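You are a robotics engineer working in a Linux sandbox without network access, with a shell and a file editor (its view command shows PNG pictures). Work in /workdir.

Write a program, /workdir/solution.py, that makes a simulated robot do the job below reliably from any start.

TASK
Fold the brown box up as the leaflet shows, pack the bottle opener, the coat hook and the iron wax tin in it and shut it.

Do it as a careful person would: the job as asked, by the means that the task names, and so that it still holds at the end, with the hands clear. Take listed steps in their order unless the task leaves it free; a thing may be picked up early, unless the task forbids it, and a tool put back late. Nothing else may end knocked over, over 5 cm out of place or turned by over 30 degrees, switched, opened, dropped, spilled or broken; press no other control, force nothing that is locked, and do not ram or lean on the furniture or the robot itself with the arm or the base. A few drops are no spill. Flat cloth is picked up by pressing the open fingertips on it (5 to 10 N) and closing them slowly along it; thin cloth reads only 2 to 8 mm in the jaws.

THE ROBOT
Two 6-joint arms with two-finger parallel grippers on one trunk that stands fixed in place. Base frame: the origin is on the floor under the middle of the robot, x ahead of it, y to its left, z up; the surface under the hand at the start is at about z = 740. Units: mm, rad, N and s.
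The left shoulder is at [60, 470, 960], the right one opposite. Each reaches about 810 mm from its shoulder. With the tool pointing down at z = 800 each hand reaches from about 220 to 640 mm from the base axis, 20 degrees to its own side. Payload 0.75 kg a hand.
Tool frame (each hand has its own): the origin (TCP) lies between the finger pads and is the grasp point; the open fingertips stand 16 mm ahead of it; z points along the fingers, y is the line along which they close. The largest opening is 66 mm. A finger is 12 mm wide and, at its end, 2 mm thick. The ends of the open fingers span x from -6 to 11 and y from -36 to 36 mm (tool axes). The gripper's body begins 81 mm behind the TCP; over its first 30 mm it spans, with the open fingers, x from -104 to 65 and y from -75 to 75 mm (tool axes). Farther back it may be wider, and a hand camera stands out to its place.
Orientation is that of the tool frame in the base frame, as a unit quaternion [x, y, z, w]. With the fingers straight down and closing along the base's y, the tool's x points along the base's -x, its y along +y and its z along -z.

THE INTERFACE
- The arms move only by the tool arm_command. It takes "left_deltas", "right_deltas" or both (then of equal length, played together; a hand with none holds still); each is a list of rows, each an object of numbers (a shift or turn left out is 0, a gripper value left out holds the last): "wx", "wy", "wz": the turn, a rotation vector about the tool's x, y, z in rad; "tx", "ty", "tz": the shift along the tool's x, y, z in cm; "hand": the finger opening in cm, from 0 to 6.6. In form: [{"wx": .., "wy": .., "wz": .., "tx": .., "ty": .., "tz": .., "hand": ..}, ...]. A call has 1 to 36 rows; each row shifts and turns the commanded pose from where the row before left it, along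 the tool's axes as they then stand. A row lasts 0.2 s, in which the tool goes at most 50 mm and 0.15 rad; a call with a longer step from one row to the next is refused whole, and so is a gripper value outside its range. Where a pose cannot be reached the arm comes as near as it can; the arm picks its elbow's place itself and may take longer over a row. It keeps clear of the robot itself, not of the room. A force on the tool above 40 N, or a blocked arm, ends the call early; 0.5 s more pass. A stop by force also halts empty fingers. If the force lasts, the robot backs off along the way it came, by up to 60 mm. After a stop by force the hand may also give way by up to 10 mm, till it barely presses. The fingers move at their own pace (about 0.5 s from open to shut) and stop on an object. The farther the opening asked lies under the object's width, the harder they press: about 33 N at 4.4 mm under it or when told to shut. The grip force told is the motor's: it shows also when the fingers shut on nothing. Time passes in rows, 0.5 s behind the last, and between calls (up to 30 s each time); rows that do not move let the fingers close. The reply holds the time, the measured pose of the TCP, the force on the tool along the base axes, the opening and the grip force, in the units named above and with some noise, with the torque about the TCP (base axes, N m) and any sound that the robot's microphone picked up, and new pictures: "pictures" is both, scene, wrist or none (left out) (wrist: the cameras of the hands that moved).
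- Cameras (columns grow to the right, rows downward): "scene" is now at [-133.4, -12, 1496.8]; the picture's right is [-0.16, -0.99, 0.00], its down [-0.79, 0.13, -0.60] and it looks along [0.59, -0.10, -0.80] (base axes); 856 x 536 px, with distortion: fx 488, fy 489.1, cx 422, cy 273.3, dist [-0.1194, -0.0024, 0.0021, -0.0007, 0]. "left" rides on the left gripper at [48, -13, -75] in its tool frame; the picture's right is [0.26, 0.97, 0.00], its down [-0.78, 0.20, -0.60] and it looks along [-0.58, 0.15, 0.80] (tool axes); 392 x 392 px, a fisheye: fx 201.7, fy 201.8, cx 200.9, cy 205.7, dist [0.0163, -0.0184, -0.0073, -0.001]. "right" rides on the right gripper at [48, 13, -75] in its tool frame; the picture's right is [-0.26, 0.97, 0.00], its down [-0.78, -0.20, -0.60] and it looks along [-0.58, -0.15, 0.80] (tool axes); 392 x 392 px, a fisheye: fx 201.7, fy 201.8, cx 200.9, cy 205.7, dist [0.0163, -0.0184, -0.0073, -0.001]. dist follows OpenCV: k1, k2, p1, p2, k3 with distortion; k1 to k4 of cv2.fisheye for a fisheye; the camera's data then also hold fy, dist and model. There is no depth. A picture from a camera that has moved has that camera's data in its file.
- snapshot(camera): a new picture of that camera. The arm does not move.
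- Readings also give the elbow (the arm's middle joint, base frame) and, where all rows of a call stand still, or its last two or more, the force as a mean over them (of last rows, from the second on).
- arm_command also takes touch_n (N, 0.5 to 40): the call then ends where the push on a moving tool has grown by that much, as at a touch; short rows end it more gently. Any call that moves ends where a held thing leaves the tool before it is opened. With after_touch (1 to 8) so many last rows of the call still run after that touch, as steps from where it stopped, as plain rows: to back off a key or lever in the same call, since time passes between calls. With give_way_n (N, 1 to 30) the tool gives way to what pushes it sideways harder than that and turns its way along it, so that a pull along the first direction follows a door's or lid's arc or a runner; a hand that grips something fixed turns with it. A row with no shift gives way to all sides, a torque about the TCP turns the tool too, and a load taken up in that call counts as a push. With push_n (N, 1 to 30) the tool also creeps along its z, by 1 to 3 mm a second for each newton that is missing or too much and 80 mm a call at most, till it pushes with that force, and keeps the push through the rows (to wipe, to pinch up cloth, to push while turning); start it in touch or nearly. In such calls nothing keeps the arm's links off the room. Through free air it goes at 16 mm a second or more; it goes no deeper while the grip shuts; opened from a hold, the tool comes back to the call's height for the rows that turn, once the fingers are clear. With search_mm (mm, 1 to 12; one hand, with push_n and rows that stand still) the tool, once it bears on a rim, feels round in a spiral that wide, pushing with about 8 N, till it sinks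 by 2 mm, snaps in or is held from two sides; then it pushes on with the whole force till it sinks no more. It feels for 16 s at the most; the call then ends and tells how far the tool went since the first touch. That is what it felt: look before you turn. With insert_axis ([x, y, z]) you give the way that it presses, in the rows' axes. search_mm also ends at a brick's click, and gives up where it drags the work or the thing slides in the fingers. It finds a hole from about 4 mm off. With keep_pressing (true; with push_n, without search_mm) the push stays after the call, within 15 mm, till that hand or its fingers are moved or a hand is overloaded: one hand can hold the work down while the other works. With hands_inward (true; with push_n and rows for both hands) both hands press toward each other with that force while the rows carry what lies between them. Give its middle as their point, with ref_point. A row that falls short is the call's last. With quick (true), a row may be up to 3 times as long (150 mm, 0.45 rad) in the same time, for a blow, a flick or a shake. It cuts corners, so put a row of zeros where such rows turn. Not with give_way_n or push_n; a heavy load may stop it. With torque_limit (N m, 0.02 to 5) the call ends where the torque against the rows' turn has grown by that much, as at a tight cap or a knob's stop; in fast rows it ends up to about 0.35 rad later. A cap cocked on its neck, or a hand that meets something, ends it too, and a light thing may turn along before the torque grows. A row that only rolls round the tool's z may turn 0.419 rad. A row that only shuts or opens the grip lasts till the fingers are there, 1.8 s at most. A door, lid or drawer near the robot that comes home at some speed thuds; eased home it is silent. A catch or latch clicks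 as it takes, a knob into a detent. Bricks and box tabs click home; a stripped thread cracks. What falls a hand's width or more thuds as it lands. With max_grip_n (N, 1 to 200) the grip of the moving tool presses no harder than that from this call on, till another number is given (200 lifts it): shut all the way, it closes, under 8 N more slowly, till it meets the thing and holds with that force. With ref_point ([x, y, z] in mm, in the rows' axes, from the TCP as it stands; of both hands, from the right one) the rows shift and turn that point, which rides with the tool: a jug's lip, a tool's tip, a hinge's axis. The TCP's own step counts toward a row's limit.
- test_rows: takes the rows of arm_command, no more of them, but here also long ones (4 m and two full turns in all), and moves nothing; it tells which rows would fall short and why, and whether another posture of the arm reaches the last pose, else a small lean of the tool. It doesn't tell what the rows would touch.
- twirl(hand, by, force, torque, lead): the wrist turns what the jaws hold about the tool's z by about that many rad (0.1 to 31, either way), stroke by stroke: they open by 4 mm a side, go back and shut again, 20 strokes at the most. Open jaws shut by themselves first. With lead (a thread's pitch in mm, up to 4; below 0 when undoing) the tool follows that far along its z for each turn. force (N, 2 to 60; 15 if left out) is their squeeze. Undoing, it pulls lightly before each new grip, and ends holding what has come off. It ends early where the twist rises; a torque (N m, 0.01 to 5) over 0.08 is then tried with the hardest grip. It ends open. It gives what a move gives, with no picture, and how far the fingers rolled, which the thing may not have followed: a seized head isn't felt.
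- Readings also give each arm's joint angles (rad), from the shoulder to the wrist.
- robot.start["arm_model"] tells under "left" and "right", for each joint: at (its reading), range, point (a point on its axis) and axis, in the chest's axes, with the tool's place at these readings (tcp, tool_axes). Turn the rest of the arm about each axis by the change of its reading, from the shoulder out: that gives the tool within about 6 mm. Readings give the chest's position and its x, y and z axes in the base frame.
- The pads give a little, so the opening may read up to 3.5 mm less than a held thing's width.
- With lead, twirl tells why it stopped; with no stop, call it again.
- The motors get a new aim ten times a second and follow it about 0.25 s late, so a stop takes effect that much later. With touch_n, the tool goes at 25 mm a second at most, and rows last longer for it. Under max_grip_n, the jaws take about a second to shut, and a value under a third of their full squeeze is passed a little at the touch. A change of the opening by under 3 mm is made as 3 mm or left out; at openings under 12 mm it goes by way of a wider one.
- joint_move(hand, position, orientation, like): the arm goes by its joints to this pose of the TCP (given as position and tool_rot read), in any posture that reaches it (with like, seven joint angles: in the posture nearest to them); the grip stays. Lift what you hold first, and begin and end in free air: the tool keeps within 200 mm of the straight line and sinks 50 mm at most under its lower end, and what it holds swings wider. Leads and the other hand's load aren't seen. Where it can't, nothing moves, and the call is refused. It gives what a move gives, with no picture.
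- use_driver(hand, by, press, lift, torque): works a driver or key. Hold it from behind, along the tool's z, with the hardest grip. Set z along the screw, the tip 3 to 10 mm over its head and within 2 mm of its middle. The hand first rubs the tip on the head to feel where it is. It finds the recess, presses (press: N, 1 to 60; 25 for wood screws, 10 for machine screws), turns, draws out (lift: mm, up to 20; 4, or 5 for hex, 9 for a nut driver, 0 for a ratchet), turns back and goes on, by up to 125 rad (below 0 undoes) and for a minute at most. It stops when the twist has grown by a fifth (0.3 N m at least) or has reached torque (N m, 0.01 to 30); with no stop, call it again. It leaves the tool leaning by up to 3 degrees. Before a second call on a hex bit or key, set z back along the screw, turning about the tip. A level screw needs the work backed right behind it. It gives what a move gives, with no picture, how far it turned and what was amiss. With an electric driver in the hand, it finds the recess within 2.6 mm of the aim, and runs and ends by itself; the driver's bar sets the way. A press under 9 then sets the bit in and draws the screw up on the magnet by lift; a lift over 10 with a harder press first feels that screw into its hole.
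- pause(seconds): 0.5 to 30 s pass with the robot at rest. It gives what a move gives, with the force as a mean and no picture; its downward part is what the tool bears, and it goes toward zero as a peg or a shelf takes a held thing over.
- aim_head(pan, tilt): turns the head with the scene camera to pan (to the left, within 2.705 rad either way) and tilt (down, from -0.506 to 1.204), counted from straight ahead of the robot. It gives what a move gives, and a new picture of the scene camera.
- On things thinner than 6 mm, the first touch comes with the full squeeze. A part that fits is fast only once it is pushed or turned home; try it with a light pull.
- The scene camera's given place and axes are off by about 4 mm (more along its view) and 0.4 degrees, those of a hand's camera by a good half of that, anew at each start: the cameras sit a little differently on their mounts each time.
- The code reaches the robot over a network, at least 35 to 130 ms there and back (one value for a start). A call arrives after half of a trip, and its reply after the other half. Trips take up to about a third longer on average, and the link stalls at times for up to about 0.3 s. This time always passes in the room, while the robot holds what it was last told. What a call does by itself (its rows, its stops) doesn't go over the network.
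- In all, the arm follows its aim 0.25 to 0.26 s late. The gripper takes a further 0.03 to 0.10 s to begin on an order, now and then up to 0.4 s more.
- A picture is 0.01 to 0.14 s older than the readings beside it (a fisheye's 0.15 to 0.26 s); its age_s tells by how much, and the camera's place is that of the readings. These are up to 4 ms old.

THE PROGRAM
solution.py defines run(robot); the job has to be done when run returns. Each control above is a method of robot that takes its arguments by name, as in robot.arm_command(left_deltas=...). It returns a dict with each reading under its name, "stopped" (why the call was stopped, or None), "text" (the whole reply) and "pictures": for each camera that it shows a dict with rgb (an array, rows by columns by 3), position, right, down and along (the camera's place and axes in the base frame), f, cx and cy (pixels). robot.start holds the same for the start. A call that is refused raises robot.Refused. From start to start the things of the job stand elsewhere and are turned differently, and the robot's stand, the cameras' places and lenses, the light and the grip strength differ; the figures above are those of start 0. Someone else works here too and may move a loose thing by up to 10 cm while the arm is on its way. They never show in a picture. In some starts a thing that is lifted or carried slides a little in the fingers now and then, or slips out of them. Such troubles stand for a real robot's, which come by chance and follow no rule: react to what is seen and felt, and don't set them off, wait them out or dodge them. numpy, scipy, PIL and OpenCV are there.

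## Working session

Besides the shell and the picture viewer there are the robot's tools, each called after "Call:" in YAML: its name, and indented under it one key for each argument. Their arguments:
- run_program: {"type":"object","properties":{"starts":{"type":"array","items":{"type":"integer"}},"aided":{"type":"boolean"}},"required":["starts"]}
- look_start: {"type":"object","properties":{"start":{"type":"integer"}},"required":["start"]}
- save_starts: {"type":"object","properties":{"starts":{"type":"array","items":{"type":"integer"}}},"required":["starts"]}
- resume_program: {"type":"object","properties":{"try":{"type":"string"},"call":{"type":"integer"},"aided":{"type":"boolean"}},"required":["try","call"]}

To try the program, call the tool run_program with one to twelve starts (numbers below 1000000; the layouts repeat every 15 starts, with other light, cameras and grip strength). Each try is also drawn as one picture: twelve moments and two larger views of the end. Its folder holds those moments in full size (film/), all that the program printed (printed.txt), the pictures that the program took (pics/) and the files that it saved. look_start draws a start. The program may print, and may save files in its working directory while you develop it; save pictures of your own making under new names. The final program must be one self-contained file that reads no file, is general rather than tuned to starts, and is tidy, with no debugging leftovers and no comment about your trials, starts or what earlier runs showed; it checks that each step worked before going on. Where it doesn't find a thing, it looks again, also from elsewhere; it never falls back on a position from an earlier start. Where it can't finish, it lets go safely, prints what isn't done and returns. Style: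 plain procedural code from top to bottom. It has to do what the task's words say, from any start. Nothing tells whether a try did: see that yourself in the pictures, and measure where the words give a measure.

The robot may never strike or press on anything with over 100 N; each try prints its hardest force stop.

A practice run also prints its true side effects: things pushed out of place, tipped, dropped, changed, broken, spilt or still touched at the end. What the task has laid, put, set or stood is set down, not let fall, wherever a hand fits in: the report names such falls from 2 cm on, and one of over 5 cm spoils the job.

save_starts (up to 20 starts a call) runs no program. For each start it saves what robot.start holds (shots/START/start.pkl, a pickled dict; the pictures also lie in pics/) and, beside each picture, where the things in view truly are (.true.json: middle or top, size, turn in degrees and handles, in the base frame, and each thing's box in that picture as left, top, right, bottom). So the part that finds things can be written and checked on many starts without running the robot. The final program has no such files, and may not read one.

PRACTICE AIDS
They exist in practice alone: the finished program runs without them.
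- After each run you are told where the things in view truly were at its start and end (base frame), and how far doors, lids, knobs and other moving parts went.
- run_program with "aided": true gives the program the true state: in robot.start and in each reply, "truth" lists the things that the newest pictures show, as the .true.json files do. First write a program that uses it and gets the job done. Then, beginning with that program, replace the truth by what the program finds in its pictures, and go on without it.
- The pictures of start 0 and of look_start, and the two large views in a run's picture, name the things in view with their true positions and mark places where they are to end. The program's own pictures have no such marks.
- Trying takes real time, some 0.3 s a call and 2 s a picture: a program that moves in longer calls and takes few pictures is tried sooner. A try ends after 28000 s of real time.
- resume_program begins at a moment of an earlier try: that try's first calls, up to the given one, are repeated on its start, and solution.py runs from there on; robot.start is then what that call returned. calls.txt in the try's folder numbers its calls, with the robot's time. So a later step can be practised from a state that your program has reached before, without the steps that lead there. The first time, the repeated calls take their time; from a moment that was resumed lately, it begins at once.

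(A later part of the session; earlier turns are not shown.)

```bash
cd /workdir; cat src/a_head.py src/b_arm.py src/c_box.py
```

```text
"""Fold the brown mailer box as its leaflet shows, pack the three things in it and shut it.

Lengths are in mm and angles in degrees, but joint angles in rad. The box's frame has its origin on the
table under the middle of the floor; u runs along the front wall, away from the robot, and v toward the lid.
"""
from types import SimpleNamespace

import cv2
import numpy as np
from scipy.ndimage import map_coordinates
from scipy.spatial.transform import Rotation

TABLE = 740.0
CARD = 3.0
DOWN = np.diag([-1.0, 1.0, -1.0])

job = SimpleNamespace()
box = SimpleNamespace()
left = SimpleNamespace(name="left", side=1)
right = SimpleNamespace(name="right", side=-1)


class Trouble(Exception):
    """A step did not work."""


class Stopped(Trouble):
    """The robot ended a move early."""


# ---------------------------------------------------------------- geometry

def vec(*numbers):
    return np.array(numbers, float)


def spin(axis, rad):
    c, s = np.cos(rad), np.sin(rad)
    i, j = (axis + 1) % 3, (axis + 2) % 3
    turn = np.eye(3)
    turn[i, i] = turn[j, j] = c
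    turn[j, i], turn[i, j] = s, -s
    return turn


def about_x(degrees):
    return spin(0, np.radians(degrees))


def about_y(degrees):
    return spin(1, np.radians(degrees))


def about_z(degrees):
    return spin(2, np.radians(degrees))


def turned(degrees):
    """The rotation with this rotation vector."""
    return cv2.Rodrigues(np.radians(np.asarray(degrees, float)))[0]


def turn_between(axes, other):
    """The rotation vector (rad) from one orientation to another, in the first one's axes."""
    return Rotation.from_matrix(axes.T @ other).as_rotvec()


def blend(axes, other, part):
    return axes @ cv2.Rodrigues(part * turn_between(axes, other))[0]


def leaning(turn, to_x=0.0, to_y=0.0):
    """Fingers down and turned about the vertical, then the hand's top leant toward y and toward x."""
    return about_y(to_x) @ about_x(-to_y) @ about_z(turn) @ DOWN


# ---------------------------------------------------------------- the arms

ELBOW = vec(59.55, 0, 300)
UPPER_ARM, FOREARM, WRIST = np.linalg.norm(ELBOW), 300.0, 200.0
KINK = np.arctan2(ELBOW[0], ELBOW[2])
TOOL_AXES = np.array([[0.0, 0, 1], [0, 1, 0], [-1, 0, 0]])
REACH = 597.0
STIFFNESS = vec(60, 265, 227, 15, 40, 10) * 1000     # N mm / rad
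OPEN = 66.0
# An arm's errors: six joint zeros, the shoulder's place and lean, its camera's place and turn.
ERROR_SPREAD = vec(1, 0.8, 0.8, 3, 3, 3, 4, 4, 3, 0.3, 0.3, 1.5, 1.5, 1.5, 0.25, 0.25, 0.25)


def press(newtons):
    return vec(0, 0, -newtons)


def shoulder(arm):
    return vec(60, 470 * arm.side, 960)


def chain(q):
    """From the shoulder: the tool's place and axes, and a point and the axis of each joint."""
    waist = spin(2, q[0])
    upper = waist @ spin(1, q[1])
    fore = upper @ spin(1, q[2] - np.pi / 2)
    rolled = fore @ spin(0, q[3])
    hand = rolled @ spin(1, q[4]) @ spin(0, q[5])
    elbow = upper @ ELBOW
    wrist = elbow + FOREARM * fore[:, 0]
    points = np.array([np.zeros(3), np.zeros(3), elbow, wrist, wrist, wrist])
    axes = np.array([waist[:, 2], waist[:, 1], waist[:, 1], fore[:, 0], rolled[:, 1], hand[:, 0]])
    return wrist + WRIST * hand[:, 0], hand @ TOOL_AXES, points, axes


def unchain(place, axes):
    """The joint angles for a tool's pose given from the shoulder."""
    wrist = place - WRIST * axes[:, 2]
    span = min(np.linalg.norm(wrist), UPPER_ARM + FOREARM - 0.01)
    waist = np.arctan2(wrist[1], wrist[0])
    elbow = KINK + np.arccos((span ** 2 - UPPER_ARM ** 2 - FOREARM ** 2) / (2 * UPPER_ARM * FOREARM))
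    lift = (np.arctan2(np.hypot(wrist[0], wrist[1]), wrist[2]) - KINK
            - np.arccos((span ** 2 + UPPER_ARM ** 2 - FOREARM ** 2) / (2 * UPPER_ARM * span)))
    m = (spin(2, waist) @ spin(1, lift + elbow - np.pi / 2)).T @ axes @ TOOL_AXES.T
    return vec(waist, lift, elbow, np.arctan2(m[1, 0], -m[2, 0]), np.arccos(np.clip(m[0, 0], -1, 1)),
               np.arctan2(m[0, 1], m[0, 2]))


def told_pose(arm, q):
    """The tool's pose as the robot reckons it."""
    place, axes = chain(q)[:2]
    return place + shoulder(arm), axes


def true_pose(arm, q):
    place, axes = chain(q + np.radians(arm.error[:6]))[:2]
    lean = turned([*arm.error[9:11], 0])
    return shoulder(arm) + arm.error[6:9] + lean @ place, lean @ axes


def joints_for(arm, place, axes):
    """The joint readings at which the tool truly has this pose, or None if the arm cannot take it."""
    lean = turned([*arm.error[9:11], 0])
    place, axes = lean.T @ (place - shoulder(arm) - arm.error[6:9]), lean.T @ axes
    q = unchain(place, axes) - np.radians(arm.error[:6])
    if np.linalg.norm(place - WRIST * axes[:, 2]) > REACH or abs(q[3]) > 2.2 or not 0.12 < q[4] < 2.15 or abs(q[5]) > 2.98:
        return None
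    return q


def read_joints(arm):
    axes = Rotation.from_quat(job.reply[arm.name + "_tool_rot"]).as_matrix()
    return unchain(job.reply[arm.name + "_position"] - shoulder(arm), axes)


def read_gap(arm):
    return job.reply[arm.name + "_finger_gap"]


def fingertip(finger, gap):
    """In the tool's frame, the inner edge of a finger's end (finger -1 or 1) or the point between them (0)."""
    return vec(2.5, finger * gap / 2, 16)


def read_tip(arm, finger):
    place, axes = true_pose(arm, read_joints(arm))
    return place + axes @ fingertip(finger, read_gap(arm))


def tip_drop(axes):
    """How far the lowest corner of a leaning finger's end lies under its middle."""
    return 5.5 * abs(axes[2, 0]) + 2 * abs(axes[2, 1])


def tip_height(arm, q, finger, gap):
    place, axes = true_pose(arm, q)
    return (place + axes @ fingertip(finger, gap))[2] - tip_drop(axes) - TABLE


def home(arm):
    """Take the arm to its resting pose, from which its commanded pose is known."""
    place = vec(330, 400 * arm.side, 1000)
    job.reply = job.robot.joint_move(hand=arm.name, position=place.tolist(), orientation=[0, 1, 0, 0])
    arm.command = place, DOWN
    arm.q = arm.aim = unchain(place - shoulder(arm), DOWN)
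    arm.way, arm.trim, arm.push = np.zeros(6), np.zeros(3), np.zeros(3)
    arm.gap = read_gap(arm)


def softness(q, way, push, tip):
    """How far beyond q the joints' command has to lie: for the arm's weight, its friction and the push."""
    place, axes, points, joint_axes = chain(q)
    torque = lambda at, force: np.cross(joint_axes, at - points) @ force
    load = (torque(place - 108 * axes[:, 2], press(1)) + torque(points[3], press(0.56))
            + torque(points[2], press(0.94)) * vec(0, 1, 0, 0, 0, 0)) / 1000
    sag = vec(0, -1.7, -1.8, 0, 1.7, 0) - vec(0, 21.4, 19.5, 88, 62, 0) * load
    play = vec(5.7, 2.5, 6.3, 2, 1.3, 5) + vec(0, 11.2, 2.9, 0, 0, 0) * np.abs(load)
    return (sag + play * way) / 1000 + torque(place + axes @ tip, push) / STIFFNESS


def rows_to(arm, q, push, tip):
    """Rows that bring the soft joints to q while the tool's point `tip` presses with the force `push`."""
    place, axes = chain(q)[:2]
    aim = unchain(place + arm.trim, axes)
    arm.way = np.clip(arm.way + (aim - arm.aim) / 0.0007, -1, 1)
    arm.q, arm.aim, arm.push = q, aim, push
    begin, end = arm.command, told_pose(arm, aim + softness(aim, arm.way, push, tip))
    count = 1 + int(max(np.linalg.norm(end[0] - begin[0]) / 49, np.linalg.norm(turn_between(begin[1], end[1])) / 0.147))
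    rows = []
    for part in np.arange(1, count + 1) / count:
        place, axes = begin[0] + part * (end[0] - begin[0]), blend(begin[1], end[1], part)
        step = *turn_between(arm.command[1], axes), *(arm.command[1].T @ (place - arm.command[0]) / 10)
        rows.append(dict(zip(("wx", "wy", "wz", "tx", "ty", "tz"), map(float, step))))
        arm.command = place, axes
    return rows


def note(reply):
    job.reply = reply
    job.clicks += reply["text"].count("click")


def wait(seconds):
    note(job.robot.pause(seconds=seconds))


def send(arm, rows, **options):
    for first in range(0, len(rows), 36):
        note(job.robot.arm_command(**{arm.name + "_deltas": rows[first:first + 36]}, **options))
        if "left the tool" in (job.reply["stopped"] or "") and len(rows) - first <= 36:
            # Something slid out from between the fingers. That cut the call short and reset both arms' commands.
            for each in (left, right):
                note(job.robot.joint_move(hand=each.name, position=each.command[0].tolist(),
                                          orientation=Rotation.from_matrix(each.command[1]).as_quat().tolist()))
            note(job.robot.arm_command(**{arm.name + "_deltas": [dict(hand=float(arm.gap) / 10), {}]}))
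        if job.reply["stopped"] or "measured one" in job.reply["text"] or "out of reach" in job.reply["text"]:
            raise Stopped(f"the {arm.name} arm was stopped on its way")


def send_both(left_rows, right_rows):
    count = max(len(left_rows), len(right_rows))
    send(left, (left_rows + [{}] * count)[:count], right_deltas=(right_rows + [{}] * count)[:count])


def learn_trim(arm):
    """After a move through free air: make up for a part of what the hand fell short."""
    short = chain(arm.q)[0] - chain(read_joints(arm))[0]
    arm.trim = arm.trim + 0.4 * np.clip(short, -3, 3)


def plan(arm, stops, finger=0, pace=10.0):
    """Rows that lead a fingertip in straight lines, `pace` mm to the row, through stops that give any of
    its place `at`, the tool's `axes`, the `gap` and the force `push`."""
    place, axes = true_pose(arm, arm.q)
    now = dict(at=place + axes @ fingertip(finger, arm.gap), axes=axes, gap=arm.gap, push=arm.push)
    poses = []
    for stop in stops:
        goal = {**now, **stop}
        count = 1 + int(max(np.linalg.norm(goal["at"] - now["at"]) / pace, abs(goal["gap"] - now["gap"]) / max(pace, 3.01),
                            np.linalg.norm(turn_between(now["axes"], goal["axes"])) / min(0.125, 0.014 * pace)))
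        for part in np.arange(1, count + 1) / count:
            at, gap, push = (now[key] + part * (goal[key] - now[key]) for key in ("at", "gap", "push"))
            axes = blend(now["axes"], goal["axes"], part)
            q = joints_for(arm, at - axes @ fingertip(finger, gap), axes)
            if q is None:
                raise Trouble(f"the {arm.name} hand cannot reach {at.round()}")
            poses.append((q, push, gap))
        now = goal
    rows, sent_gap = [], arm.gap
    for q, push, gap in poses:
        rows += rows_to(arm, q, push, fingertip(finger, gap))
    # The fingers are quicker than the arm, so they get their orders one row later.
    if now["gap"] != arm.gap:
        rows.append({})
    for row, (_, _, gap) in zip(rows[-len(poses):], poses):
        if gap != sent_gap and (min(abs(gap - now["gap"]), abs(gap - sent_gap)) >= 3 or gap == now["gap"]):
            row["hand"], sent_gap = float(gap) / 10, gap
    arm.gap = now["gap"]
    return rows


def move(arm, *stops, finger=0, pace=10.0, **options):
    send(arm, plan(arm, stops, finger, pace), **options)


def swing(arm, at, axes, gap=None, finger=0):
    """Go through free air by the joints."""
    gap = arm.gap if gap is None else gap
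    begin, end = arm.q, joints_for(arm, at - axes @ fingertip(finger, gap), axes)
    if end is None:
        raise Trouble(f"the {arm.name} hand cannot reach {at.round()}")
    poses = [chain(begin + part * (end - begin))[:2] for part in np.linspace(0, 1, 11)]
    count = 1 + int(10 * max(max(np.linalg.norm(b[0] - a[0]) / 42, np.linalg.norm(turn_between(a[1], b[1])) / 0.135)
                             for a, b in zip(poses, poses[1:])))
    rows = []
    for part in [*np.arange(1, count) / count, 1 - 0.3 / count, 1]:
        rows += rows_to(arm, begin + part * (end - begin), np.zeros(3), np.zeros(3))
    if gap != arm.gap:
        rows[0]["hand"], arm.gap = float(gap) / 10, gap
    send(arm, rows)
    learn_trim(arm)


def least_lean(arm, poses, least=0):
    """The least lean toward the arm's own side at which it reaches all of poses(lean), each (fingertips' place, axes)."""
    for lean in range(least, 42, 2):
        if all(joints_for(arm, at - axes @ fingertip(0, 0) + vec(3, -5 * arm.side, 0), axes) is not None
               for at, axes in poses(lean * arm.side)):
            return lean * arm.side
    raise Trouble(f"the box is out of the {arm.name} hand's reach")


def rise(arm, by, **stop):
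    place, axes = true_pose(arm, arm.q)
    move(arm, dict(at=place + axes @ fingertip(0, 0) - by * axes[:, 2], push=np.zeros(3), **stop), pace=30)


def park(arm):
    at = vec(330, 400 * arm.side, 984)
    if np.linalg.norm(read_tip(arm, 0) - at) > 40:
        swing(arm, at, DOWN, OPEN)


def withdraw():
    """Let go of everything, draw both hands back and take them to their resting poses."""
    for arm in (right, left):
        height = job.reply[arm.name + "_position"][2] - TABLE
        back = [dict(tz=-2.5)] * int(np.clip((170 - height) / 25, 0, 5))
        note(job.robot.arm_command(**{arm.name + "_deltas": [dict(hand=min(read_gap(arm) + 24, OPEN) / 10), {}, {}] + back}))
    for arm in (right, left):
        home(arm)

# ---------------------------------------------------------------- the box

HALF_LENGTH, HALF_WIDTH, WALL = 91.5, 76.6, 49.0
EAR_CREASE, WING_CREASE = 73.3, 87.0
LID_CREASE, FLAP_CREASE, TOP_CREASE, INNER_CREASE = 125.5, 268.5, -125.6, -132.4
SIDE_END, INNER_END, WING_END, FLAP_END = 140.0, -177.7, 126.8, 307.7


def make_panels():
    """For each panel: its parent, a point on its crease and the way across it, and its outline on the flat blank."""
    def both_halves(points):
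        return points + [(-u, v) for u, v in points[::-1]]

    panels = {
        "floor": (None, None, None, both_halves([(HALF_LENGTH, -HALF_WIDTH), (HALF_LENGTH, HALF_WIDTH)])),
        "front": ("floor", (0, -HALF_WIDTH), (0, -1), both_halves([(HALF_LENGTH, TOP_CREASE), (HALF_LENGTH, -HALF_WIDTH)])),
        "top": ("front", (0, TOP_CREASE), (0, -1), both_halves([(88, INNER_CREASE), (88, TOP_CREASE)])),
        "inner": ("top", (0, INNER_CREASE), (0, -1),
                  both_halves([(31.5, INNER_END), (33, -180.5), (67, -180.5), (68.5, INNER_END), (86, INNER_END), (88, INNER_CREASE)])),
        "back": ("floor", (0, HALF_WIDTH), (0, 1), both_halves([(HALF_LENGTH, HALF_WIDTH), (HALF_LENGTH, LID_CREASE)])),
        "lid": ("back", (0, LID_CREASE), (0, 1), both_halves([(WING_CREASE, LID_CREASE), (WING_CREASE, FLAP_CREASE)])),
        "flap": ("lid", (0, FLAP_CREASE), (0, 1), both_halves([(81, FLAP_CREASE), (70, FLAP_END)])),
    }
    for name, s in (("near", -1), ("far", 1)):
        side = [(HALF_LENGTH, -EAR_CREASE), (SIDE_END, -EAR_CREASE), (SIDE_END, EAR_CREASE), (HALF_LENGTH, EAR_CREASE)]
        ear = [(94.7, EAR_CREASE), (137.8, EAR_CREASE), (137.8, 110.5), (127.3, 130.3), (94.7, 130.3)]
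        wing = [(WING_CREASE, 130), (105, 141.7), (118, 158.5), (WING_END, 177), (WING_END, 246.7), (WING_CREASE, 260)]
        panels[name] = "floor", (s * HALF_LENGTH, 0), (s, 0), [(s * u, v) for u, v in side]
        panels[name + " wing"] = "lid", (s * WING_CREASE, 0), (s, 0), [(s * u, v) for u, v in wing]
        for end, t in (("front", -1), ("back", 1)):
            panels[f"{name} {end} ear"] = name, (0, t * EAR_CREASE), (0, t), [(s * u, t * v) for u, v in ear]
    return panels


def make_rims():
    """Points along the panels' outlines: the panel's number, the point, the way along, and whether it is a corner."""
    rows = []
    for number, (*_, outline) in enumerate(PANELS.values()):
        corners = np.array(outline, float)
        for a, b in zip(corners, np.roll(corners, -1, 0)):
            length = np.linalg.norm(b - a)
            for s in [0, *np.linspace(3, length - 3, max(0, int(length / 4) - 1))]:
                rows.append((number, *(a + (b - a) * s / length), *((b - a) / length), s == 0))
    rows = np.array(rows)
    return rows[:, 0].astype(int), rows[:, 1:3], rows[:, 3:5], rows[:, 5] > 0


PANELS = make_panels()
NUMBER = {name: number for number, name in enumerate(PANELS)}
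RIM_PANEL, RIM_POINT, RIM_WAY, RIM_CORNER = make_rims()


def panel_frames(folds):
    """Axes and origins that take the flat blank's points to where its panels stand."""
    axes, origins = [about_z(box.pose[2])], [vec(box.pose[0], box.pose[1], TABLE)]
    for (parent, crease, across, _), fold in zip(list(PANELS.values())[1:], folds[1:]):
        pivot, turn = vec(*crease, CARD / 2), turned(fold * vec(across[1], -across[0], 0))
        origins.append(origins[NUMBER[parent]] + axes[NUMBER[parent]] @ (pivot - turn @ pivot))
        axes.append(axes[NUMBER[parent]] @ turn)
    return np.array(axes), np.array(origins)


def rim_points():
    """The outlines' points on the card's outer and inner face, and their ways, in the base frame."""
    axes, origins = panel_frames(box.folds)
    axes = axes[RIM_PANEL]
    outer = origins[RIM_PANEL] + np.einsum("nij,nj->ni", axes[:, :, :2], RIM_POINT)
    return np.stack([outer, outer + CARD * axes[:, :, 2]]), np.einsum("nij,nj->ni", axes[:, :, :2], RIM_WAY)


def on_box(u, v, z):
    return vec(box.pose[0], box.pose[1], TABLE) + about_z(box.pose[2]) @ vec(u, v, z)


def box_axes(turn, to_u=0.0, to_v=0.0):
    return about_z(box.pose[2]) @ leaning(turn, to_u, to_v)


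def on_panel(name, u, v, off, folds):
    """Where a point of the flat blank lies, `off` mm off the card's outer face, with these creases folded anew."""
    axes, origins = panel_frames([folds.get(panel, fold) for panel, fold in zip(PANELS, box.folds)])
    return origins[NUMBER[name]] + axes[NUMBER[name]] @ vec(u, v, -off)


def fold_of(name):
    return box.folds[NUMBER[name]]


def set_folds(folds):
    for name, fold in folds.items():
        box.folds[NUMBER[name]] = fold
```

```bash
cd /workdir; cat src/d_see.py src/e_prep.py src/g_shut.py src/i_run.py dev/harness.py
```

```text
# ---------------------------------------------------------------- seeing

SCENE_SPREAD = vec(5, 5, 8, 0.5, 0.5, 0.5)


def make_view(picture, arm=None):
    """A picture with its camera, and maps of where it shows card and where the blue table."""
    smooth = cv2.GaussianBlur(picture["rgb"].astype(np.float32), (0, 0), 0.6)
    tone = (smooth[..., 0] - smooth[..., 2]) / (smooth[..., 0] + smooth[..., 2] + 20)
    bright = smooth.mean(2)
    return SimpleNamespace(
        arm=arm, q=read_joints(arm) if arm else None, rgb=smooth, tone=tone, bright=bright, card=(tone > 0.06) & (bright > 50),
        table=tone < -0.06 + 0.085 * np.clip((bright - 70) / 70, 0, 1),
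        place=np.array(picture["position"], float), axes=np.array([picture[k] for k in ("right", "down", "along")], float).T,
        focal=vec(picture["f"], picture["fy"]), middle=vec(picture["cx"], picture["cy"]), lens=picture["dist"])


def snapshot(arm=None):
    name = arm.name if arm else "scene"
    return make_view(job.robot.snapshot(camera=name)["pictures"][name], arm)


def look_from(arm, at, axes):
    swing(arm, at, axes, OPEN)
    wait(0.5)
    return snapshot(arm)


def camera(view):
    """Where the view's camera truly was."""
    place, axes, error = view.place, view.axes, job.scene_error
    if view.arm:
        (told_place, told_axes), (tool_place, tool_axes) = told_pose(view.arm, view.q), true_pose(view.arm, view.q)
        turn = tool_axes @ told_axes.T
        place, axes, error = tool_place + turn @ (place - told_place), turn @ axes, view.arm.error[11:]
    return place + axes @ error[:3], axes @ turned(error[3:])


def project(view, points):
    place, axes = camera(view)
    local, k = (points - place) @ axes, view.lens
    if view.arm:
        radius = np.linalg.norm(local[..., :2], axis=-1, keepdims=True) + 1e-9
        angle = np.minimum(np.arctan2(radius, local[..., 2:]), 1.3)
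        flat = local[..., :2] / radius * angle * np.polyval([k[3], k[2], k[1], k[0], 1], angle ** 2)
    else:
        x, y = local[..., 0] / local[..., 2], local[..., 1] / local[..., 2]
        r2 = np.minimum(x * x + y * y, 2.0)
        gain = np.polyval([k[4], k[1], k[0], 1], r2)
        flat = np.stack([x * gain + 2 * k[2] * x * y + k[3] * (r2 + 2 * x * x),
                         y * gain + 2 * k[3] * x * y + k[2] * (r2 + 2 * y * y)], -1)
    return flat * view.focal + view.middle


def sample(image, pixels, order=0):
    return map_coordinates(image.astype(np.float32, copy=False), [pixels[..., 1], pixels[..., 0]], order=order)


def silhouette(view):
    """The part of the picture that the box should cover."""
    mask, pixels = np.zeros(view.tone.shape, np.uint8), project(view, rim_points()[0])
    for number in range(len(PANELS)):
        outer, inner = np.round(16 * pixels[:, RIM_PANEL == number]).astype(np.int32)
        for face in (outer, inner, (outer + inner) // 2):
            cv2.fillPoly(mask, [face.copy()], 1, shift=4)
    return mask


def match_rims(view, reach):
    """Where the box's silhouette meets the table, within `reach` pixels of where it should:
    the outline's points (face and number), the pixels found and the ways out of the box."""
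    points, ways = rim_points()
    pixels = project(view, points)
    along = project(view, points[0] + ways) - pixels[0]
    out = along[:, ::-1] * vec(1, -1) / (np.linalg.norm(along, axis=1, keepdims=True) + 1e-9)
    mask, middle = silhouette(view), pixels.mean(0)
    clear = 2.5 + np.abs(((pixels[1] - middle) * out).sum(1, keepdims=True))
    ahead, behind = sample(mask, middle + clear * out), sample(mask, middle - clear * out)
    number = np.nonzero((ahead != behind) & ~RIM_CORNER & (np.linalg.norm(along, axis=1) > 0.15))[0]
    out = (out * (behind - ahead)[:, None])[number]
    face = (((pixels[1] - pixels[0])[number] * out).sum(1) > 0).astype(int)
    steps = np.arange(-reach - 3, reach + 3.1, 0.5)
    line = pixels[face, number][:, None] + steps[:, None] * out[:, None]
    tone = sample(view.tone, line, 1)
    fall, steps = tone[:, 4:-6] - tone[:, 6:-4], steps[5:-5]
    edge = (tone[:, :-10] > 0.05) & (tone[:, :-10] - tone[:, 10:] > 0.09) & (sample(view.table, line[:, 10:]) > 0)
    best = np.argmax(edge * fall * (1 - 0.5 * np.abs(steps) / (reach + 1)), 1)
    rows = np.nonzero((best > 0) & (best < len(steps) - 1))[0]
    before, peak, after = (fall[rows, best[rows] + k] for k in (-1, 0, 1))
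    shift = steps[best[rows]] + 0.5 * np.clip(0.5 * (before - after) / np.minimum(before - 2 * peak + after, -1e-6), -1, 1)
    return (face[rows], number[rows]), pixels[face, number][rows] + shift[:, None] * out[rows], out[rows]


def fit(views, unknowns, reaches, touches=()):
    """Adjust the unknowns, each (array, index, spread), till the box's silhouette fits the views and the
    touches, each (arm, joints, finger, gap), lie on the card. Gives the number of outline points that fit."""
    spread = vec(*(unknown[2] for unknown in unknowns))
    change = np.zeros(len(unknowns))

    def misses():
        points = rim_points()[0]
        return np.concatenate([[tip_height(*touch) - CARD for touch in touches]] +
                              [((project(view, points[which]) - found) * out).sum(1)
                               for view, (which, found, out) in zip(views, matches)])

    for reach in reaches:
        matches = [match_rims(view, reach) for view in views]
        miss, slopes = misses(), []
        for array, index, _ in unknowns:
            array[index] += 0.01
            slopes.append((misses() - miss) / 0.01)
            array[index] -= 0.01
        slopes, step, scale = np.array(slopes), np.zeros(len(unknowns)), 0.2 + 0.15 * reach
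        for _ in range(4):
            weight = 1 / (scale ** 2 + (miss + step @ slopes) ** 2) / 6
            weight[:len(touches)] = 8
            weighted = slopes * weight
            step = -np.linalg.solve(weighted @ slopes.T + np.diag(spread ** -2), weighted @ miss + change / spread ** 2)
        change += step
        for (array, index, _), by in zip(unknowns, step):
            array[index] += by
    return int((np.abs(misses()) < 0.8).sum())


def unknown(array, spreads):
    return [(array, index, spread) for index, spread in enumerate(spreads)]


def from_above(view, image, step, height, area):
    """The picture laid on a level area (least and most x, least and most y), with rows along x, and each cell's place."""
    x, y = np.meshgrid(np.arange(*area[:2], step), np.arange(*area[2:], step), indexing="ij")
    places = np.stack([x, y, np.full(x.shape, height)], -1)
    return sample(image, project(view, places), 1), places


def around(place, by):
    return place[0] - by, place[0] + by, place[1] - by, place[1] + by


def search_box(view):
    """Try the box's silhouette, turned every way, all over the table in the head's picture."""
    step, size, guess = 4.0, 81, box.pose[:2].copy()
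    likeness, places = from_above(view, view.card.astype(np.float32) - view.table, step, TABLE, (60, 820, -360, 700))
    likeness = cv2.copyMakeBorder(likeness, size, size - 1, size, size - 1, cv2.BORDER_CONSTANT)
    matches = []
    for turn in range(-75, 76, 3):
        box.pose[:] = *guess, turn
        shape = from_above(view, silhouette(view), step, TABLE, around(guess - 0.01, step * size - 0.1))[0]
        margin = cv2.dilate(shape, np.ones((9, 9), np.uint8)) - shape
        score = cv2.matchTemplate(likeness, shape - margin, cv2.TM_CCORR) / (shape.sum() + margin.sum())
        matches.append((score.max(), *places[np.unravel_index(score.argmax(), score.shape)][:2], turn))
    box.pose[:] = max(matches)[1:]


def scan_fold(views, name):
    """Take the angle of a crease at which the box's silhouette covers the most card and the least table."""
    scores = []
    for angle in range(0, 121, 4):
        set_folds({name: angle})
        masks = [silhouette(view) > 0 for view in views]
        scores.append(sum(view.card[mask].sum() - view.table[mask].sum() for view, mask in zip(views, masks)))
    set_folds({name: 4 * np.argmax(scores)})


def locate(*arms, folds=()):
    """Measure anew, from the head and these hands, where the box stands and how far the named creases are folded."""
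    wait(0.5)
    views, before, fits = [snapshot()] + [snapshot(arm) for arm in arms], box.folds.copy(), []
    for again in (False, True):
        if again:
            box.folds[:] = before
            search_box(views[0])
        count = fit(views, unknown(box.pose, (10, 10, 5)), (14, 9, 6, 4, 3, 2))
        if folds:
            for name in folds:
                scan_fold(views, name)
            count = fit(views, unknown(box.pose, (5, 5, 3)) + [(box.folds, NUMBER[name], 5) for name in folds], (5, 4, 3, 2))
        mask = silhouette(views[0]) > 0
        table, card = views[0].table[mask].mean(), views[0].card[mask].mean()
        dev("seen", count, f"{table:.3f} {card:.2f}", box.pose, *(f"{name}:{fold_of(name):.1f}" for name in folds))
        keep("seen", (views, box.pose, box.folds))
        if table < 0.1 and card > 0.25:
            fits.append((count, tuple(box.pose), tuple(box.folds)))
            if table < 0.022 and count > 70:
                break
    if not fits:
        box.folds[:] = before
        raise Trouble("the box is not to be seen")
    _, box.pose[:], box.folds[:] = max(fits)
    return views

# ---------------------------------------------------------------- getting ready

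# Poses over the blank for the left hand (mirrored for the right): x, y, height, turn, lean toward x and y.
SURVEY = [(340, 160, 120, 80, 0, 8), (400, 110, 100, 20, -18, 20), (330, 40, 80, -40, 15, 10), (400, 200, 90, -90, 12, -10),
          (390, 60, 120, -140, -15, 26), (350, 130, 70, -190, 0, 0), (420, 150, 60, -100, -25, 6)]


def touch_card(arm, at, axes, finger):
    """Feel for the card with one fingertip."""
    swing(arm, at + vec(0, 0, 40), axes, OPEN, finger)
    move(arm, dict(at=at + vec(0, 0, 12)), finger=finger)
    learn_trim(arm)
    for height in range(8, -14, -2):
        move(arm, dict(at=at + vec(0, 0, height)), finger=finger, pace=1.5)
        if read_tip(arm, finger)[2] - at[2] - height > 3:
            touch = arm, read_joints(arm), finger, read_gap(arm)
            rise(arm, 50)
            return touch
    raise Trouble(f"the {arm.name} hand does not feel the blank")


def check_unmoved():
    before = box.pose.copy()
    locate()
    if np.abs(box.pose - before).max() > 8:
        raise Trouble("the blank has been moved")


def survey(arm):
    """Learn where the hand truly is, from its camera's views of the flat blank and a touch."""
    arm.error[:] = 0
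    views = locate()
    for x, y, height, turn, to_x, to_y in SURVEY:
        at = vec(x, y if arm is left else 90 - 0.7 * y, TABLE + height)
        pose = lambda lean: [(at, leaning(turn * arm.side, to_x, lean))]
        views.append(look_from(arm, *pose(least_lean(arm, pose, to_y))[0]))
    rise(arm, 40)
    check_unmoved()
    unknowns = unknown(arm.error, ERROR_SPREAD)
    if arm is left:
        unknowns += unknown(box.pose, (10, 10, 3)) + unknown(job.scene_error, SCENE_SPREAD)
    fit(views, unknowns, (30, 30, 22, 15, 10, 6, 4, 3, 2))
    at = on_box(-50, 50 if arm is left else -150, CARD)
    pose = lambda lean: [(at, box_axes(-90 * arm.side, 8, lean))]
    touch = touch_card(arm, *pose(least_lean(arm, pose))[0], arm.side)
    park(arm)
    dev("touch", f"{tip_height(*touch):.1f}")
    count = fit(views, unknowns, (4, 3, 2, 2), [touch])
    dev("survey", f"{tip_height(*touch):.1f}", arm.error, box.pose, count)
    keep("survey_" + arm.name, (views, touch))
    check_unmoved()
    if count < 400:
        raise Trouble(f"the {arm.name} hand's pictures do not fit the blank")


def hold_down(arm, u, v, turn, least, force=18, height=CARD, poses=()):
    """Press the fingertips on card that lies level. Gives their places for these further poses of the box."""
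    way = [vec(x, y, TABLE) + about_z(yaw) @ vec(u, v, height) for x, y, yaw in (box.pose, *poses)]
    axes = leaning(turn, 0, least_lean(arm, lambda lean: [(at, leaning(turn, 0, lean)) for at in way], least))
    way = [at + vec(0, 0, tip_drop(axes)) for at in way]
    swing(arm, way[0] + vec(0, 0, 90), axes, 4.0)
    move(arm, dict(at=way[0] + vec(0, 0, 12)), pace=20)
    learn_trim(arm)
    move(arm, dict(at=way[0]), dict(push=press(force)), pace=4)
    return way


def let_up(arm):
    move(arm, dict(at=read_tip(arm, 0) + vec(0, 0, 4), push=press(0)))
    rise(arm, 90)


def drag_blank(goal):
    """Press both hands on the flat blank, and slide it."""
    poses = np.linspace(box.pose, goal, 35)[1:]
    park(right)
    ways = hold_down(left, 0, 150, 90, 0, 10, poses=poses), hold_down(right, 0, -150, -90, 10, 10, poses=poses)
    send_both(*(plan(arm, [dict(at=at, push=press(10) + 3 * (at - before) / np.linalg.norm(at - before))
                           for before, at in zip(way, way[1:])], pace=40) for arm, way in zip((left, right), ways)))
    box.pose[:] = goal
    let_up(right)
    park(right)
    let_up(left)


def carry_box(goal):
    """Take the box by its near side, and slide it."""
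    def grip(fold):
        return dict(at=on_panel("near", -HALF_LENGTH - 26, 0, -CARD / 2, dict(near=fold)), axes=box_axes(-90))

    begin = grip(fold_of("near"))
    park(right)
    swing(left, begin["at"] + vec(0, 0, 75), begin["axes"], 44.0)
    move(left, begin, pace=20)
    learn_trim(left)
    move(left, dict(gap=0.0), max_grip_n=15)
    box.pose[:] = goal
    move(left, grip(90), pace=12)
    move(left, dict(gap=24.0))
    rise(left, 75)


def place_box(x, y, slack=12):
    """See that the box stands square at this place."""
    for attempt in range(5):
        miss = vec(x, y, 0) - box.pose
        if np.linalg.norm(miss[:2]) < slack + 2 * attempt and abs(miss[2]) < (slack + 2 * attempt) / 3.5:
            return
        slide = drag_blank if fold_of("near") < 65 else carry_box
        slide(vec(x, y, 0) + 0.6 * (attempt > 1) * np.clip(miss, (-15, -15, -5), (15, 15, 5)))
        locate(left)
    raise Trouble("the box does not slide to its place")


def crease_lid():
    # The flap is only half folded: its spring is what keeps the lid shut.
    fold_over("flap", 0, 39.2, 34, (385, 70))
    fold_over("near wing", 212, 39.8, 89, (385, 70))
    fold_over("far wing", 212, 39.8, 89, (367, 55))


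def raise_lid():
    """Take the lid by its flap and lift it till the back wall stands."""
    def grip(lift):
        folds = dict(back=0.72 * lift, lid=0.28 * lift, flap=min(max(fold_of("flap"), 55), 138 - lift))
        return dict(at=on_panel("flap", 0, FLAP_CREASE + 18, -CARD / 2, folds), push=vec(0, 0, lift / 50),
                    axes=box_axes(0, 0, 90 - lift - folds["flap"]) @ about_y(-12))

    locate(left)
    place_box(365, 90)
    park(left)
    hold_down(right, 0, 18, -90, 36, 15)
    begin, way = grip(0), [grip(lift) for lift in range(10, 101, 10)]
    swing(left, begin["at"] - 70 * begin["axes"][:, 2], begin["axes"], 30.0)
    move(left, begin, pace=20)
    learn_trim(left)
    move(left, dict(gap=0.0), max_grip_n=15)
    move(left, *way, pace=12)
    wait(6)
    dev("held")
    move(left, *way[:3:-1], pace=12)
    move(left, dict(gap=30.0, push=press(0)))
    rise(left, 70)
    park(left)
    let_up(right)
    park(right)
    set_folds(dict(back=40))
    locate(folds=["back"])
    if fold_of("back") < 25:
        raise Trouble("the rear wall does not stay up")


def shut_lid():
    """The left hand backs the rear wall and tips the lid over; the right one steadies the box, then tucks the flap in."""
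    locate(folds=["back", "lid"])
    place_box(*PACKING_PLACE)
    park(left)
    forward = about_z(box.pose[2]) @ vec(0, -1, 0)
    DEV.quiet = False
    reach_in(right, on_box(0, -HALF_WIDTH - 6, 38), box_axes(-90, 0, -40), 50.0, 0, (0, -12, 0))
    swing(left, on_box(0, 280, 170), box_axes(0, 0, 70), OPEN, 1)
    move(left, dict(at=on_box(0, 270, 35)), dict(at=on_box(0, 220, 35)), finger=1, pace=25)
    learn_trim(left)
    heel = on_box(0, HALF_WIDTH + 2, 35)
    for v in (160, 120, 100):
        move(left, dict(at=on_box(0, v, 35)), finger=1, pace=8)
    move(left, dict(at=heel, push=2.5 * forward), finger=1, pace=8)
    for roll in (62, 54, 46, 38):
        move(left, dict(at=heel, axes=box_axes(0, 0, roll), push=1.5 * forward + press(1.5)), finger=1, pace=4)
    move(left, dict(push=press(1.5)), finger=1)
    move(right, dict(at=on_box(0, -118, 41)), dict(at=on_box(0, -118, 125)), dict(at=on_box(0, -85, 128)), pace=15)
    learn_trim(right)
    for lid, flap in ((63, 60), (63, 75), (63, 90), (64, 102), (67, 107), (70, 108), (73, 108), (76, 107), (79, 104), (82, 100)):
        folds = dict(back=90, lid=lid, flap=flap)
        at, force = on_panel("flap", 0, FLAP_CREASE + 22, 4.2, folds), 0.062 * (flap - 50)
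        inward = (on_panel("flap", 0, FLAP_CREASE + 22, 3.2, folds) - at) * force
        send_both(plan(left, [dict(at=heel, axes=box_axes(0, 0, 38 - (lid - 63) / 1.15), push=press(1.5) + (0.5 + force) * forward)], 1, 4),
                  plan(right, [dict(at=vec(*at[:2], max(at[2] - 3.5, TABLE + 58)), push=inward)], 0, 6))
    move(left, dict(push=press(1.5) + forward), finger=1)
    move(right, dict(at=on_box(0, -90, 62), push=press(0)), dict(at=on_box(0, -90, 95)), dict(at=on_box(0, -52, 95)), pace=15)
    move(right, dict(at=on_box(0, -52, 56)), dict(push=press(8)), pace=4)
    move(left, dict(at=heel + vec(0, 0, 8) - 10 * forward, push=press(0)), finger=1)
    rise(left, 90)
    park(left)
    wait(8)
    let_up(right)
    park(right)
    set_folds(dict(back=88, lid=93, flap=86))
    wait(5)
    locate(folds=["lid"])
    if fold_of("lid") < 85:
        set_folds(dict(back=48, lid=52, flap=55))
        raise Trouble("the lid does not stay shut")


# ---------------------------------------------------------------- the job

def get_ready():
    for arm in (left, right):
        home(arm)
    note(job.robot.aim_head(pan=0.05, tilt=0.98))
    search_box(snapshot())


STEPS = [("finding the blank", get_ready), ("gauging the left hand", lambda: survey(left)), ("gauging the right hand", lambda: survey(right)),
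         ("folding the sides", fold_sides), ("folding the ears", fold_ears), ("raising the front wall", raise_front),
         ("locking the front wall", lock_front), ("folding the flap and wings", crease_lid),
         ("raising the rear wall", raise_lid), ("packing the things", pack_things), ("shutting the lid", shut_lid)]


def work(first):
    for number, (what, step) in list(enumerate(STEPS))[first:]:
        if what == DEV.stop: return
        for _ in range(1 if what == DEV.once else 6):
            try:
                step()
                break
            except (Trouble, job.robot.Refused) as trouble:
                print(f"Trouble in {what}: {trouble}")
                dev("where", [f'{f.name}:{f.lineno}' for f in traceback.extract_tb(trouble.__traceback__)][1:])
                withdraw()
        else:
            print("Not done:", ", ".join(what for what, _ in STEPS[number:]))
            return
        mark(str(number + 1))
    print("The box is folded, packed and shut.")


# ---------------------------------------------------------------- DEV
import pickle, copy, traceback
np.set_printoptions(precision=1, suppress=True, linewidth=220)
import builtins
def print(*a):
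    with open('log.txt', 'a') as f: builtins.print(*a, file=f)
    if str(a[0]).startswith(('Trouble', 'Not done', 'The box', '!')): builtins.print(*a)
LAYOUTS = [(433,10),(424,103),(448,73),(419,82),(441,74),(367,11),(399,69),(323,109),(441,164),(410,57),(406,96),(424,92),(431,54),(413,79),(431,166)]
def layout(robot):
    T = robot.start['truth']; T = T['things'] if isinstance(T, dict) else T
    c = [t for t in T if t['name'] == 'brown box'][0]['centre']
    return int(np.argmin(np.linalg.norm(np.array(LAYOUTS) - c[:2], axis=1)))
SHORT = {'left side': 'near', 'right side': 'far', 'left front ear': 'nfe', 'left back ear': 'nbe', 'right front ear': 'ffe', 'right back ear': 'fbe',
         'front wall': 'front', 'wall top': 'top', 'inner wall': 'inner', 'back wall': 'back', 'lid': 'lid', 'left lid wing': 'nw', 'right lid wing': 'fw', 'lid flap': 'flap'}
class Proxy:
    def __init__(s, robot, n): s.r = robot; s.n = n; s.start = robot.start; s.Refused = robot.Refused; s.truth = {}; s.shown = {}; s.loud = True
    def __getattr__(s, name):
        def call(**kw):
            r = getattr(s.r, name)(**kw); s.n += 1
            T = r.get('truth', []); T = T['things'] if isinstance(T, dict) else T
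            for t in T: s.truth[t['name']] = t
            if name == 'joint_move' and DEV.all: print(f' {s.n} joint_move', r['left_contact_force'], r['left_position'], r['right_position'], [l for l in r['text'].split('\n') if not l.startswith(('left_', 'right_', 'time', 'chest', 'head', 'left joints', 'right joints', 'stops so far'))])
            if name == 'arm_command' and r['stopped']: print(f' {s.n} stop', r['left_contact_force'], r['left_position'], r['right_position'])
            if name == 'arm_command' and DEV.always and not DEV.quiet:
                arm = left if 'left_deltas' in kw else right; old = job.reply; job.reply = r
                a, b = true_pose(arm, arm.q), true_pose(arm, read_joints(arm)); job.reply = old
                tip = lambda P: P[0] + P[1] @ fingertip(0, 0)
                B = about_z(box.pose[2]).T if hasattr(box, 'pose') else np.eye(3); o = on_box(0, 0, 0) if hasattr(box, 'pose') else 0
                extra = [l for l in r['text'].split('\n') if not l.startswith(('left_', 'right_', 'time', 'chest', 'head', 'left joints', 'right joints', 'stops so far'))]
                f = lambda x: ' '.join('%.0f' % y for y in x); g = lambda x: ' '.join('%.1f' % y for y in x)
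                ch = s.changes()
                if ch or extra or DEV.all: print(f" {s.n}{arm.name[0]} [{f(B @ (tip(a) - o))}] e[{f(B @ (tip(b) - tip(a)))}] F{r[arm.name + '_contact_force'][2]:.0f} g{r[arm.name + '_finger_gap']:.1f}/{r[arm.name + '_gripper_force']:.0f}", ch, *extra)
            return r
        return call
    def changes(s, every=False):
        out = []
        for n, t in sorted(s.truth.items()):
            if n == 'brown box': k, v, x = 'box', np.array([*t['centre'], t['yaw'], t['tilt']]), f"{t['centre'][0]:.0f},{t['centre'][1]:.0f},{t['centre'][2] - 741:.0f}/{t['yaw']:.0f}/{t['tilt']}"
            elif n[10:] in SHORT: k, v, x = SHORT[n[10:]], np.array([t['now']]), '%.1f' % t['now']
            else: continue
            if np.abs(v - s.shown.get(k, 0)).max() > 0.7 or every and np.abs(v).max() > 0.7: out.append(f'{k}={x}'); s.shown[k] = v
        return ' '.join(out)
DEV = SimpleNamespace(all=False, quiet=False, always=True, kept=[], stop=None, once=None)
def dev(*a):
    ch = job.robot.changes()
    if a != ('held',) or ch: print(f'#{job.robot.n}', *a, ch)
def keep(name, data):
    def slim(x):
        if isinstance(x, SimpleNamespace) and hasattr(x, 'tone'):
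            return SimpleNamespace(**{k: (v.astype(np.uint8) if k == 'rgb' else v.name if k == 'arm' and v else v) for k, v in vars(x).items() if k not in ('tone', 'bright', 'card', 'table')})
        if isinstance(x, (list, tuple)): return [slim(y) for y in x]
        return x
    pickle.dump(dict(data=slim(data), left=left.error, right=right.error, scene=job.scene_error, truth=job.robot.truth), open(f'{job.robot.n:04d}_{name}.pkl', 'wb'))
def mark(name):
    pickle.dump((job.robot.n, vars(left), vars(right), vars(box), {k: v for k, v in vars(job).items() if k not in ('robot',)}, job.robot.truth), open(f'mark_{name}.pkl', 'wb'))
    print(f'MARK {name} call={job.robot.n} t={job.reply["time"]:.0f}', job.robot.changes(name in ('5', '7', '9', '11')))
def resume(robot, path):
    n, l, r, b, j, t = pickle.load(open(path, 'rb'))
    vars(left).update(l); vars(right).update(r); vars(box).update(b); vars(job).update(j); job.robot = Proxy(robot, n); job.robot.truth = t; job.robot.changes()
    vars(job).setdefault('clicks', 0); vars(job).setdefault('unpacked', list(THINGS)); DEV.quiet = True
    for arm in (left, right):
        if not hasattr(arm, 'trim'): arm.trim, arm.aim = np.zeros(3), arm.q
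def begin(robot):
    job.robot, job.reply, job.scene_error, box.folds = Proxy(robot, 0), robot.start, np.zeros(6), np.zeros(len(PANELS))
    job.clicks, job.unpacked, box.pose, DEV.quiet = 0, list(THINGS), vec(420, 80, 0), True
    for arm in (left, right):
        arm.error = np.zeros(len(ERROR_SPREAD))
def snap(*names):
    for n in names: job.robot.snapshot(camera=n)
def T(n):
    long = {v: k for k, v in SHORT.items()}
    return job.robot.truth['brown box ' + long[n]]['now']
def true_box():
    if hasattr(DEV, 'dry'): return
    t = job.robot.truth['brown box']; box.pose = vec(t['centre'][0] + 2.2, t['centre'][1] - 1.7, t['yaw'] + 0.4)
def true_fold(*names):
    if hasattr(DEV, 'dry'): return
    for n in names: box.folds[NUMBER[{'nw': 'near wing', 'fw': 'far wing'}.get(n, n)]] = T(n)

def resume_any(robot):
    import glob
    for path in sorted(glob.glob('/workdir/runs/*/mark_*.pkl'), reverse=True)[:400]:
        try: j = pickle.load(open(path, 'rb'))[4]
        except Exception: continue
        if abs(j['reply']['time'] - robot.start['time']) < 1.6 and np.abs(np.array(j['reply']['left_position']) - robot.start['left_position']).max() < 0.6:
            resume(robot, path); return int(path.split('_')[-1][:-4])
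    raise SystemExit('no mark')
```

```bash
cd /workdir; cat dev/sum.py dev/curls.py dev/sec.sh; ls runs | tail -20; python3 dev/sum.py runs/076_start* | cut -c1-260
```

```text
import sys,re,collections
for d in sys.argv[1:]:
    L=open(d+'/log.txt').read().split('\n'); c=collections.Counter(l.split(' inset')[0][5:] for l in L if l.startswith('CURL'))
    print('==',d[5:],' '.join(f'{k}:{v}' for k,v in c.items()),'| marks',' '.join(l.split()[1]+'@'+l.split()[2][5:] for l in L if l.startswith('MARK') and int(l.split()[1])>2))
    step=0
    for l in L:
        if l.startswith('MARK'):
            step=int(l.split()[1])
            if step in (9,11): print('  ',re.sub(r'(=-?\d+)\.\d',r'\1',l)[:190])
        if ' where ' in l: print('  ',l[:150])
        if l.startswith('Trouble'): print('  ',l[11:120])
import sys,re
for d in sys.argv[2:]:
    print('==',d)
    cur=None; n=0
    def out():
        global n
        if cur and n<int(sys.argv[1].split('@')[1] if '@' in sys.argv[1] else 99): print(cur); n+=1
    for l in open(d+'/log.txt'):
        l=l.rstrip()
        if l.startswith('CURL'):
            out()
            cur=l[5:].replace('inset ','i').replace('stage ','s').replace('fold ','f').replace('lean ','l')+':' if re.search(sys.argv[1].split('@')[0],l) else None; done=False
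        elif cur and done: 
            if ' seen ' in l and done==1: cur+=' => '+' '.join(re.findall(r'(?:inner|top|near|far|nw|fw|flap|front|wing)[=:]\S+',l)); done=2
        elif cur and l.startswith('   tips'):
            w=l.split(); cur=re.sub(r' \(.*?\)','',cur)+' (%.1f %.1f%s)'%(float(w[1]),float(w[2]),' @'+w[3] if len(w)>3 else '')
        elif cur and re.match(r' \d+l ',l):
            m=re.match(r' \d+l \[.*?\] e\[(.*?)\] F(\S+) g(\S+) ?(.*)',l)
            rest=re.sub(r'box=\S+','',m[4]); rest=' '.join(x.split('.')[0] for x in re.findall(r'(?:inner|top|near|far|nw|fw|flap|front)=\S+',rest)).replace('inner=','i').replace('top=','t').replace('front=','f')
            if rest or float(m[3].split('/')[0])<63: cur+=' |%s %s'%(m[3],rest)
        elif cur and ' seen ' in l:
            cur+=' => '+' '.join(re.findall(r'(?:inner|top|near|far|nw|fw|flap|front|wing)[=:]\S+',l)); done=2
    out()
# sec.sh run from-regex to-regex : compact part of a log
awk -v a="$2" -v b="$3" '$0~a{on=1} on{print} on&&$0~b&&!($0~a){exit}' runs/$1/log.txt | sed -E 's/box=[^ ]+ ?//; s/(=-?[0-9]+)\.[0-9]/\1/g; s/inner=/i/; s/top=/t/; s/front=/f/' | cut -c1-${4:-150}
070_start12
070_start5
070_start8
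071_start0
071_start12
071_start8
072_start12
073_start12
074_start15
074_start16
074_start19
074_start22
074_start23
075_start19
075_start22
076_start16
076_start17
076_start19
076_start22
076_start29
== 076_start16 near:2 far:5 top:3 flap:4 near wing:3 far wing:4 | marks 3@77 4@252 5@325 6@419 7@468 8@687 9@717 10@815
   folding the ears: the far back ear was missed
   #283 where ['fold_ears:893', 'fold_ear:831'] 
   folding the flap and wings: the left arm was stopped on its way
   #592 where ['crease_lid:953', 'fold_over:798', 'curl:767', 'roll_hand:744', 'move:279', 'send:233'] 
   MARK 9 call=717 t=1290 box=365,85,0/0/0 back=39 front=89 inner=98 nbe=92 nfe=89 nw=92 near=89 flap=38 fbe=92 ffe=89 fw=95 far=89 top=80
   shutting the lid: the lid does not stay shut
   #855 where ['shut_lid:1028'] 
   shutting the lid: the lid does not stay shut
   #899 where ['shut_lid:1028'] 
   shutting the lid: the lid does not stay shut
   #943 where ['shut_lid:1028'] 
   shutting the lid: the left hand cannot reach [277. -91. 842.]
   #958 where ['shut_lid:991', 'place_box:722', 'carry_box:705', 'swing:287'] 
   shutting the lid: the left hand cannot reach [277. -92. 842.]
   #964 where ['shut_lid:991', 'place_box:722', 'carry_box:705', 'swing:287'] 
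   shutting the lid: the left hand cannot reach [278. -92. 842.]
   #970 where ['shut_lid:991', 'place_box:722', 'carry_box:705', 'swing:287'] 
== 076_start17 near:3 far:4 top:1 flap:2 near wing:2 far wing:3 | marks 3@82 4@252 5@307 6@358 7@406 8@556 9@586 10@666 11@706
   folding the sides: the left arm was stopped on its way
   #112 where ['fold_sides:882', 'fold_over:798', 'curl:767', 'roll_hand:744', 'move:279', 'send:233'] 
   MARK 9 call=586 t=1022 box=365,86,0/-1/0 back=40 front=89 inner=98 nbe=92 nfe=89 nw=90 near=89 flap=57 fbe=92 ffe=89 fw=91 far=88 top=80
   MARK 11 call=706 t=1212 box=341,37,0/0/0 back=87 front=89 inner=98 nbe=89 nfe=89 nw=90 near=89 lid=94 flap=85 fbe=92 ffe=89 fw=91 far=89 top=81
== 076_start19 near:4 far:4 | marks 3@83 4@279
   folding the sides: the left arm was stopped on its way
   #165 where ['fold_sides:882', 'fold_over:798', 'curl:777', 'roll_hand:744', 'move:279', 'send:233'] 
   folding the ears: the near front ear was missed
   #323 where ['fold_ears:892', 'fold_ear:831'] 
   folding the ears: the near front ear was missed
   #355 where ['fold_ears:892', 'fold_ear:831'] 
   folding the ears: the near front ear was missed
   #387 where ['fold_ears:892', 'fold_ear:831'] 
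   folding the ears: the near front ear was missed
   #419 where ['fold_ears:892', 'fold_ear:831'] nfe=-40.8
   folding the ears: the near front ear was missed
   #451 where ['fold_ears:892', 'fold_ear:831'] 
   folding the ears: the near front ear was missed
   #483 where ['fold_ears:892', 'fold_ear:831'] 
== 076_start22 near:4 far:3 | marks 3@83 4@234
   folding the ears: the near front ear was missed
   #278 where ['fold_ears:892', 'fold_ear:831'] 
   folding the ears: the near front ear was missed
   #310 where ['fold_ears:892', 'fold_ear:831'] 
   folding the ears: the near front ear was missed
   #342 where ['fold_ears:892', 'fold_ear:831'] 
   folding the ears: the near front ear was missed
   #374 where ['fold_ears:892', 'fold_ear:831'] 
   folding the ears: the near front ear was missed
   #406 where ['fold_ears:892', 'fold_ear:831'] far=86.6
   folding the ears: the near front ear was missed
   #438 where ['fold_ears:892', 'fold_ear:831'] 
== 076_start29 near:3 far:5 top:4 flap:25 near wing:3 far wing:4 | marks 3@82 4@245 5@300 6@415 7@466 8@1133 9@1163 10@1243
   folding the flap and wings: the flap panel does not stay folded
   #715 where ['crease_lid:952', 'fold_over:799'] box=364,62,1/-4/0
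   folding the flap and wings: the flap panel does not stay folded
   #967 where ['crease_lid:952', 'fold_over:799'] box=363,59,1/-4/0
   MARK 9 call=1163 t=1961 box=364,92,0/0/0 back=36 front=89 inner=97 nbe=91 nfe=89 nw=92 near=89 lid=6 flap=39 fbe=91 ffe=89 fw=96 far=89 top=81
   shutting the lid: the lid does not stay shut
   #1283 where ['shut_lid:1028'] 
   shutting the lid: the lid does not stay shut
   #1327 where ['shut_lid:1028'] 
   shutting the lid: the left hand cannot reach [278. -92. 842.]
   #1342 where ['shut_lid:991', 'place_box:722', 'carry_box:705', 'swing:287'] 
   shutting the lid: the left hand cannot reach [277. -93. 842.]
   #1348 where ['shut_lid:991', 'place_box:722', 'carry_box:705', 'swing:287'] 
   shutting the lid: the left hand cannot reach [277. -93. 842.]
   #1354 where ['shut_lid:991', 'place_box:722', 'carry_box:705', 'swing:287'] 
   shutting the lid: the left hand cannot reach [277. -93. 842.]
   #1360 where ['shut_lid:991', 'place_box:722', 'carry_box:705', 'swing:287'] 
```

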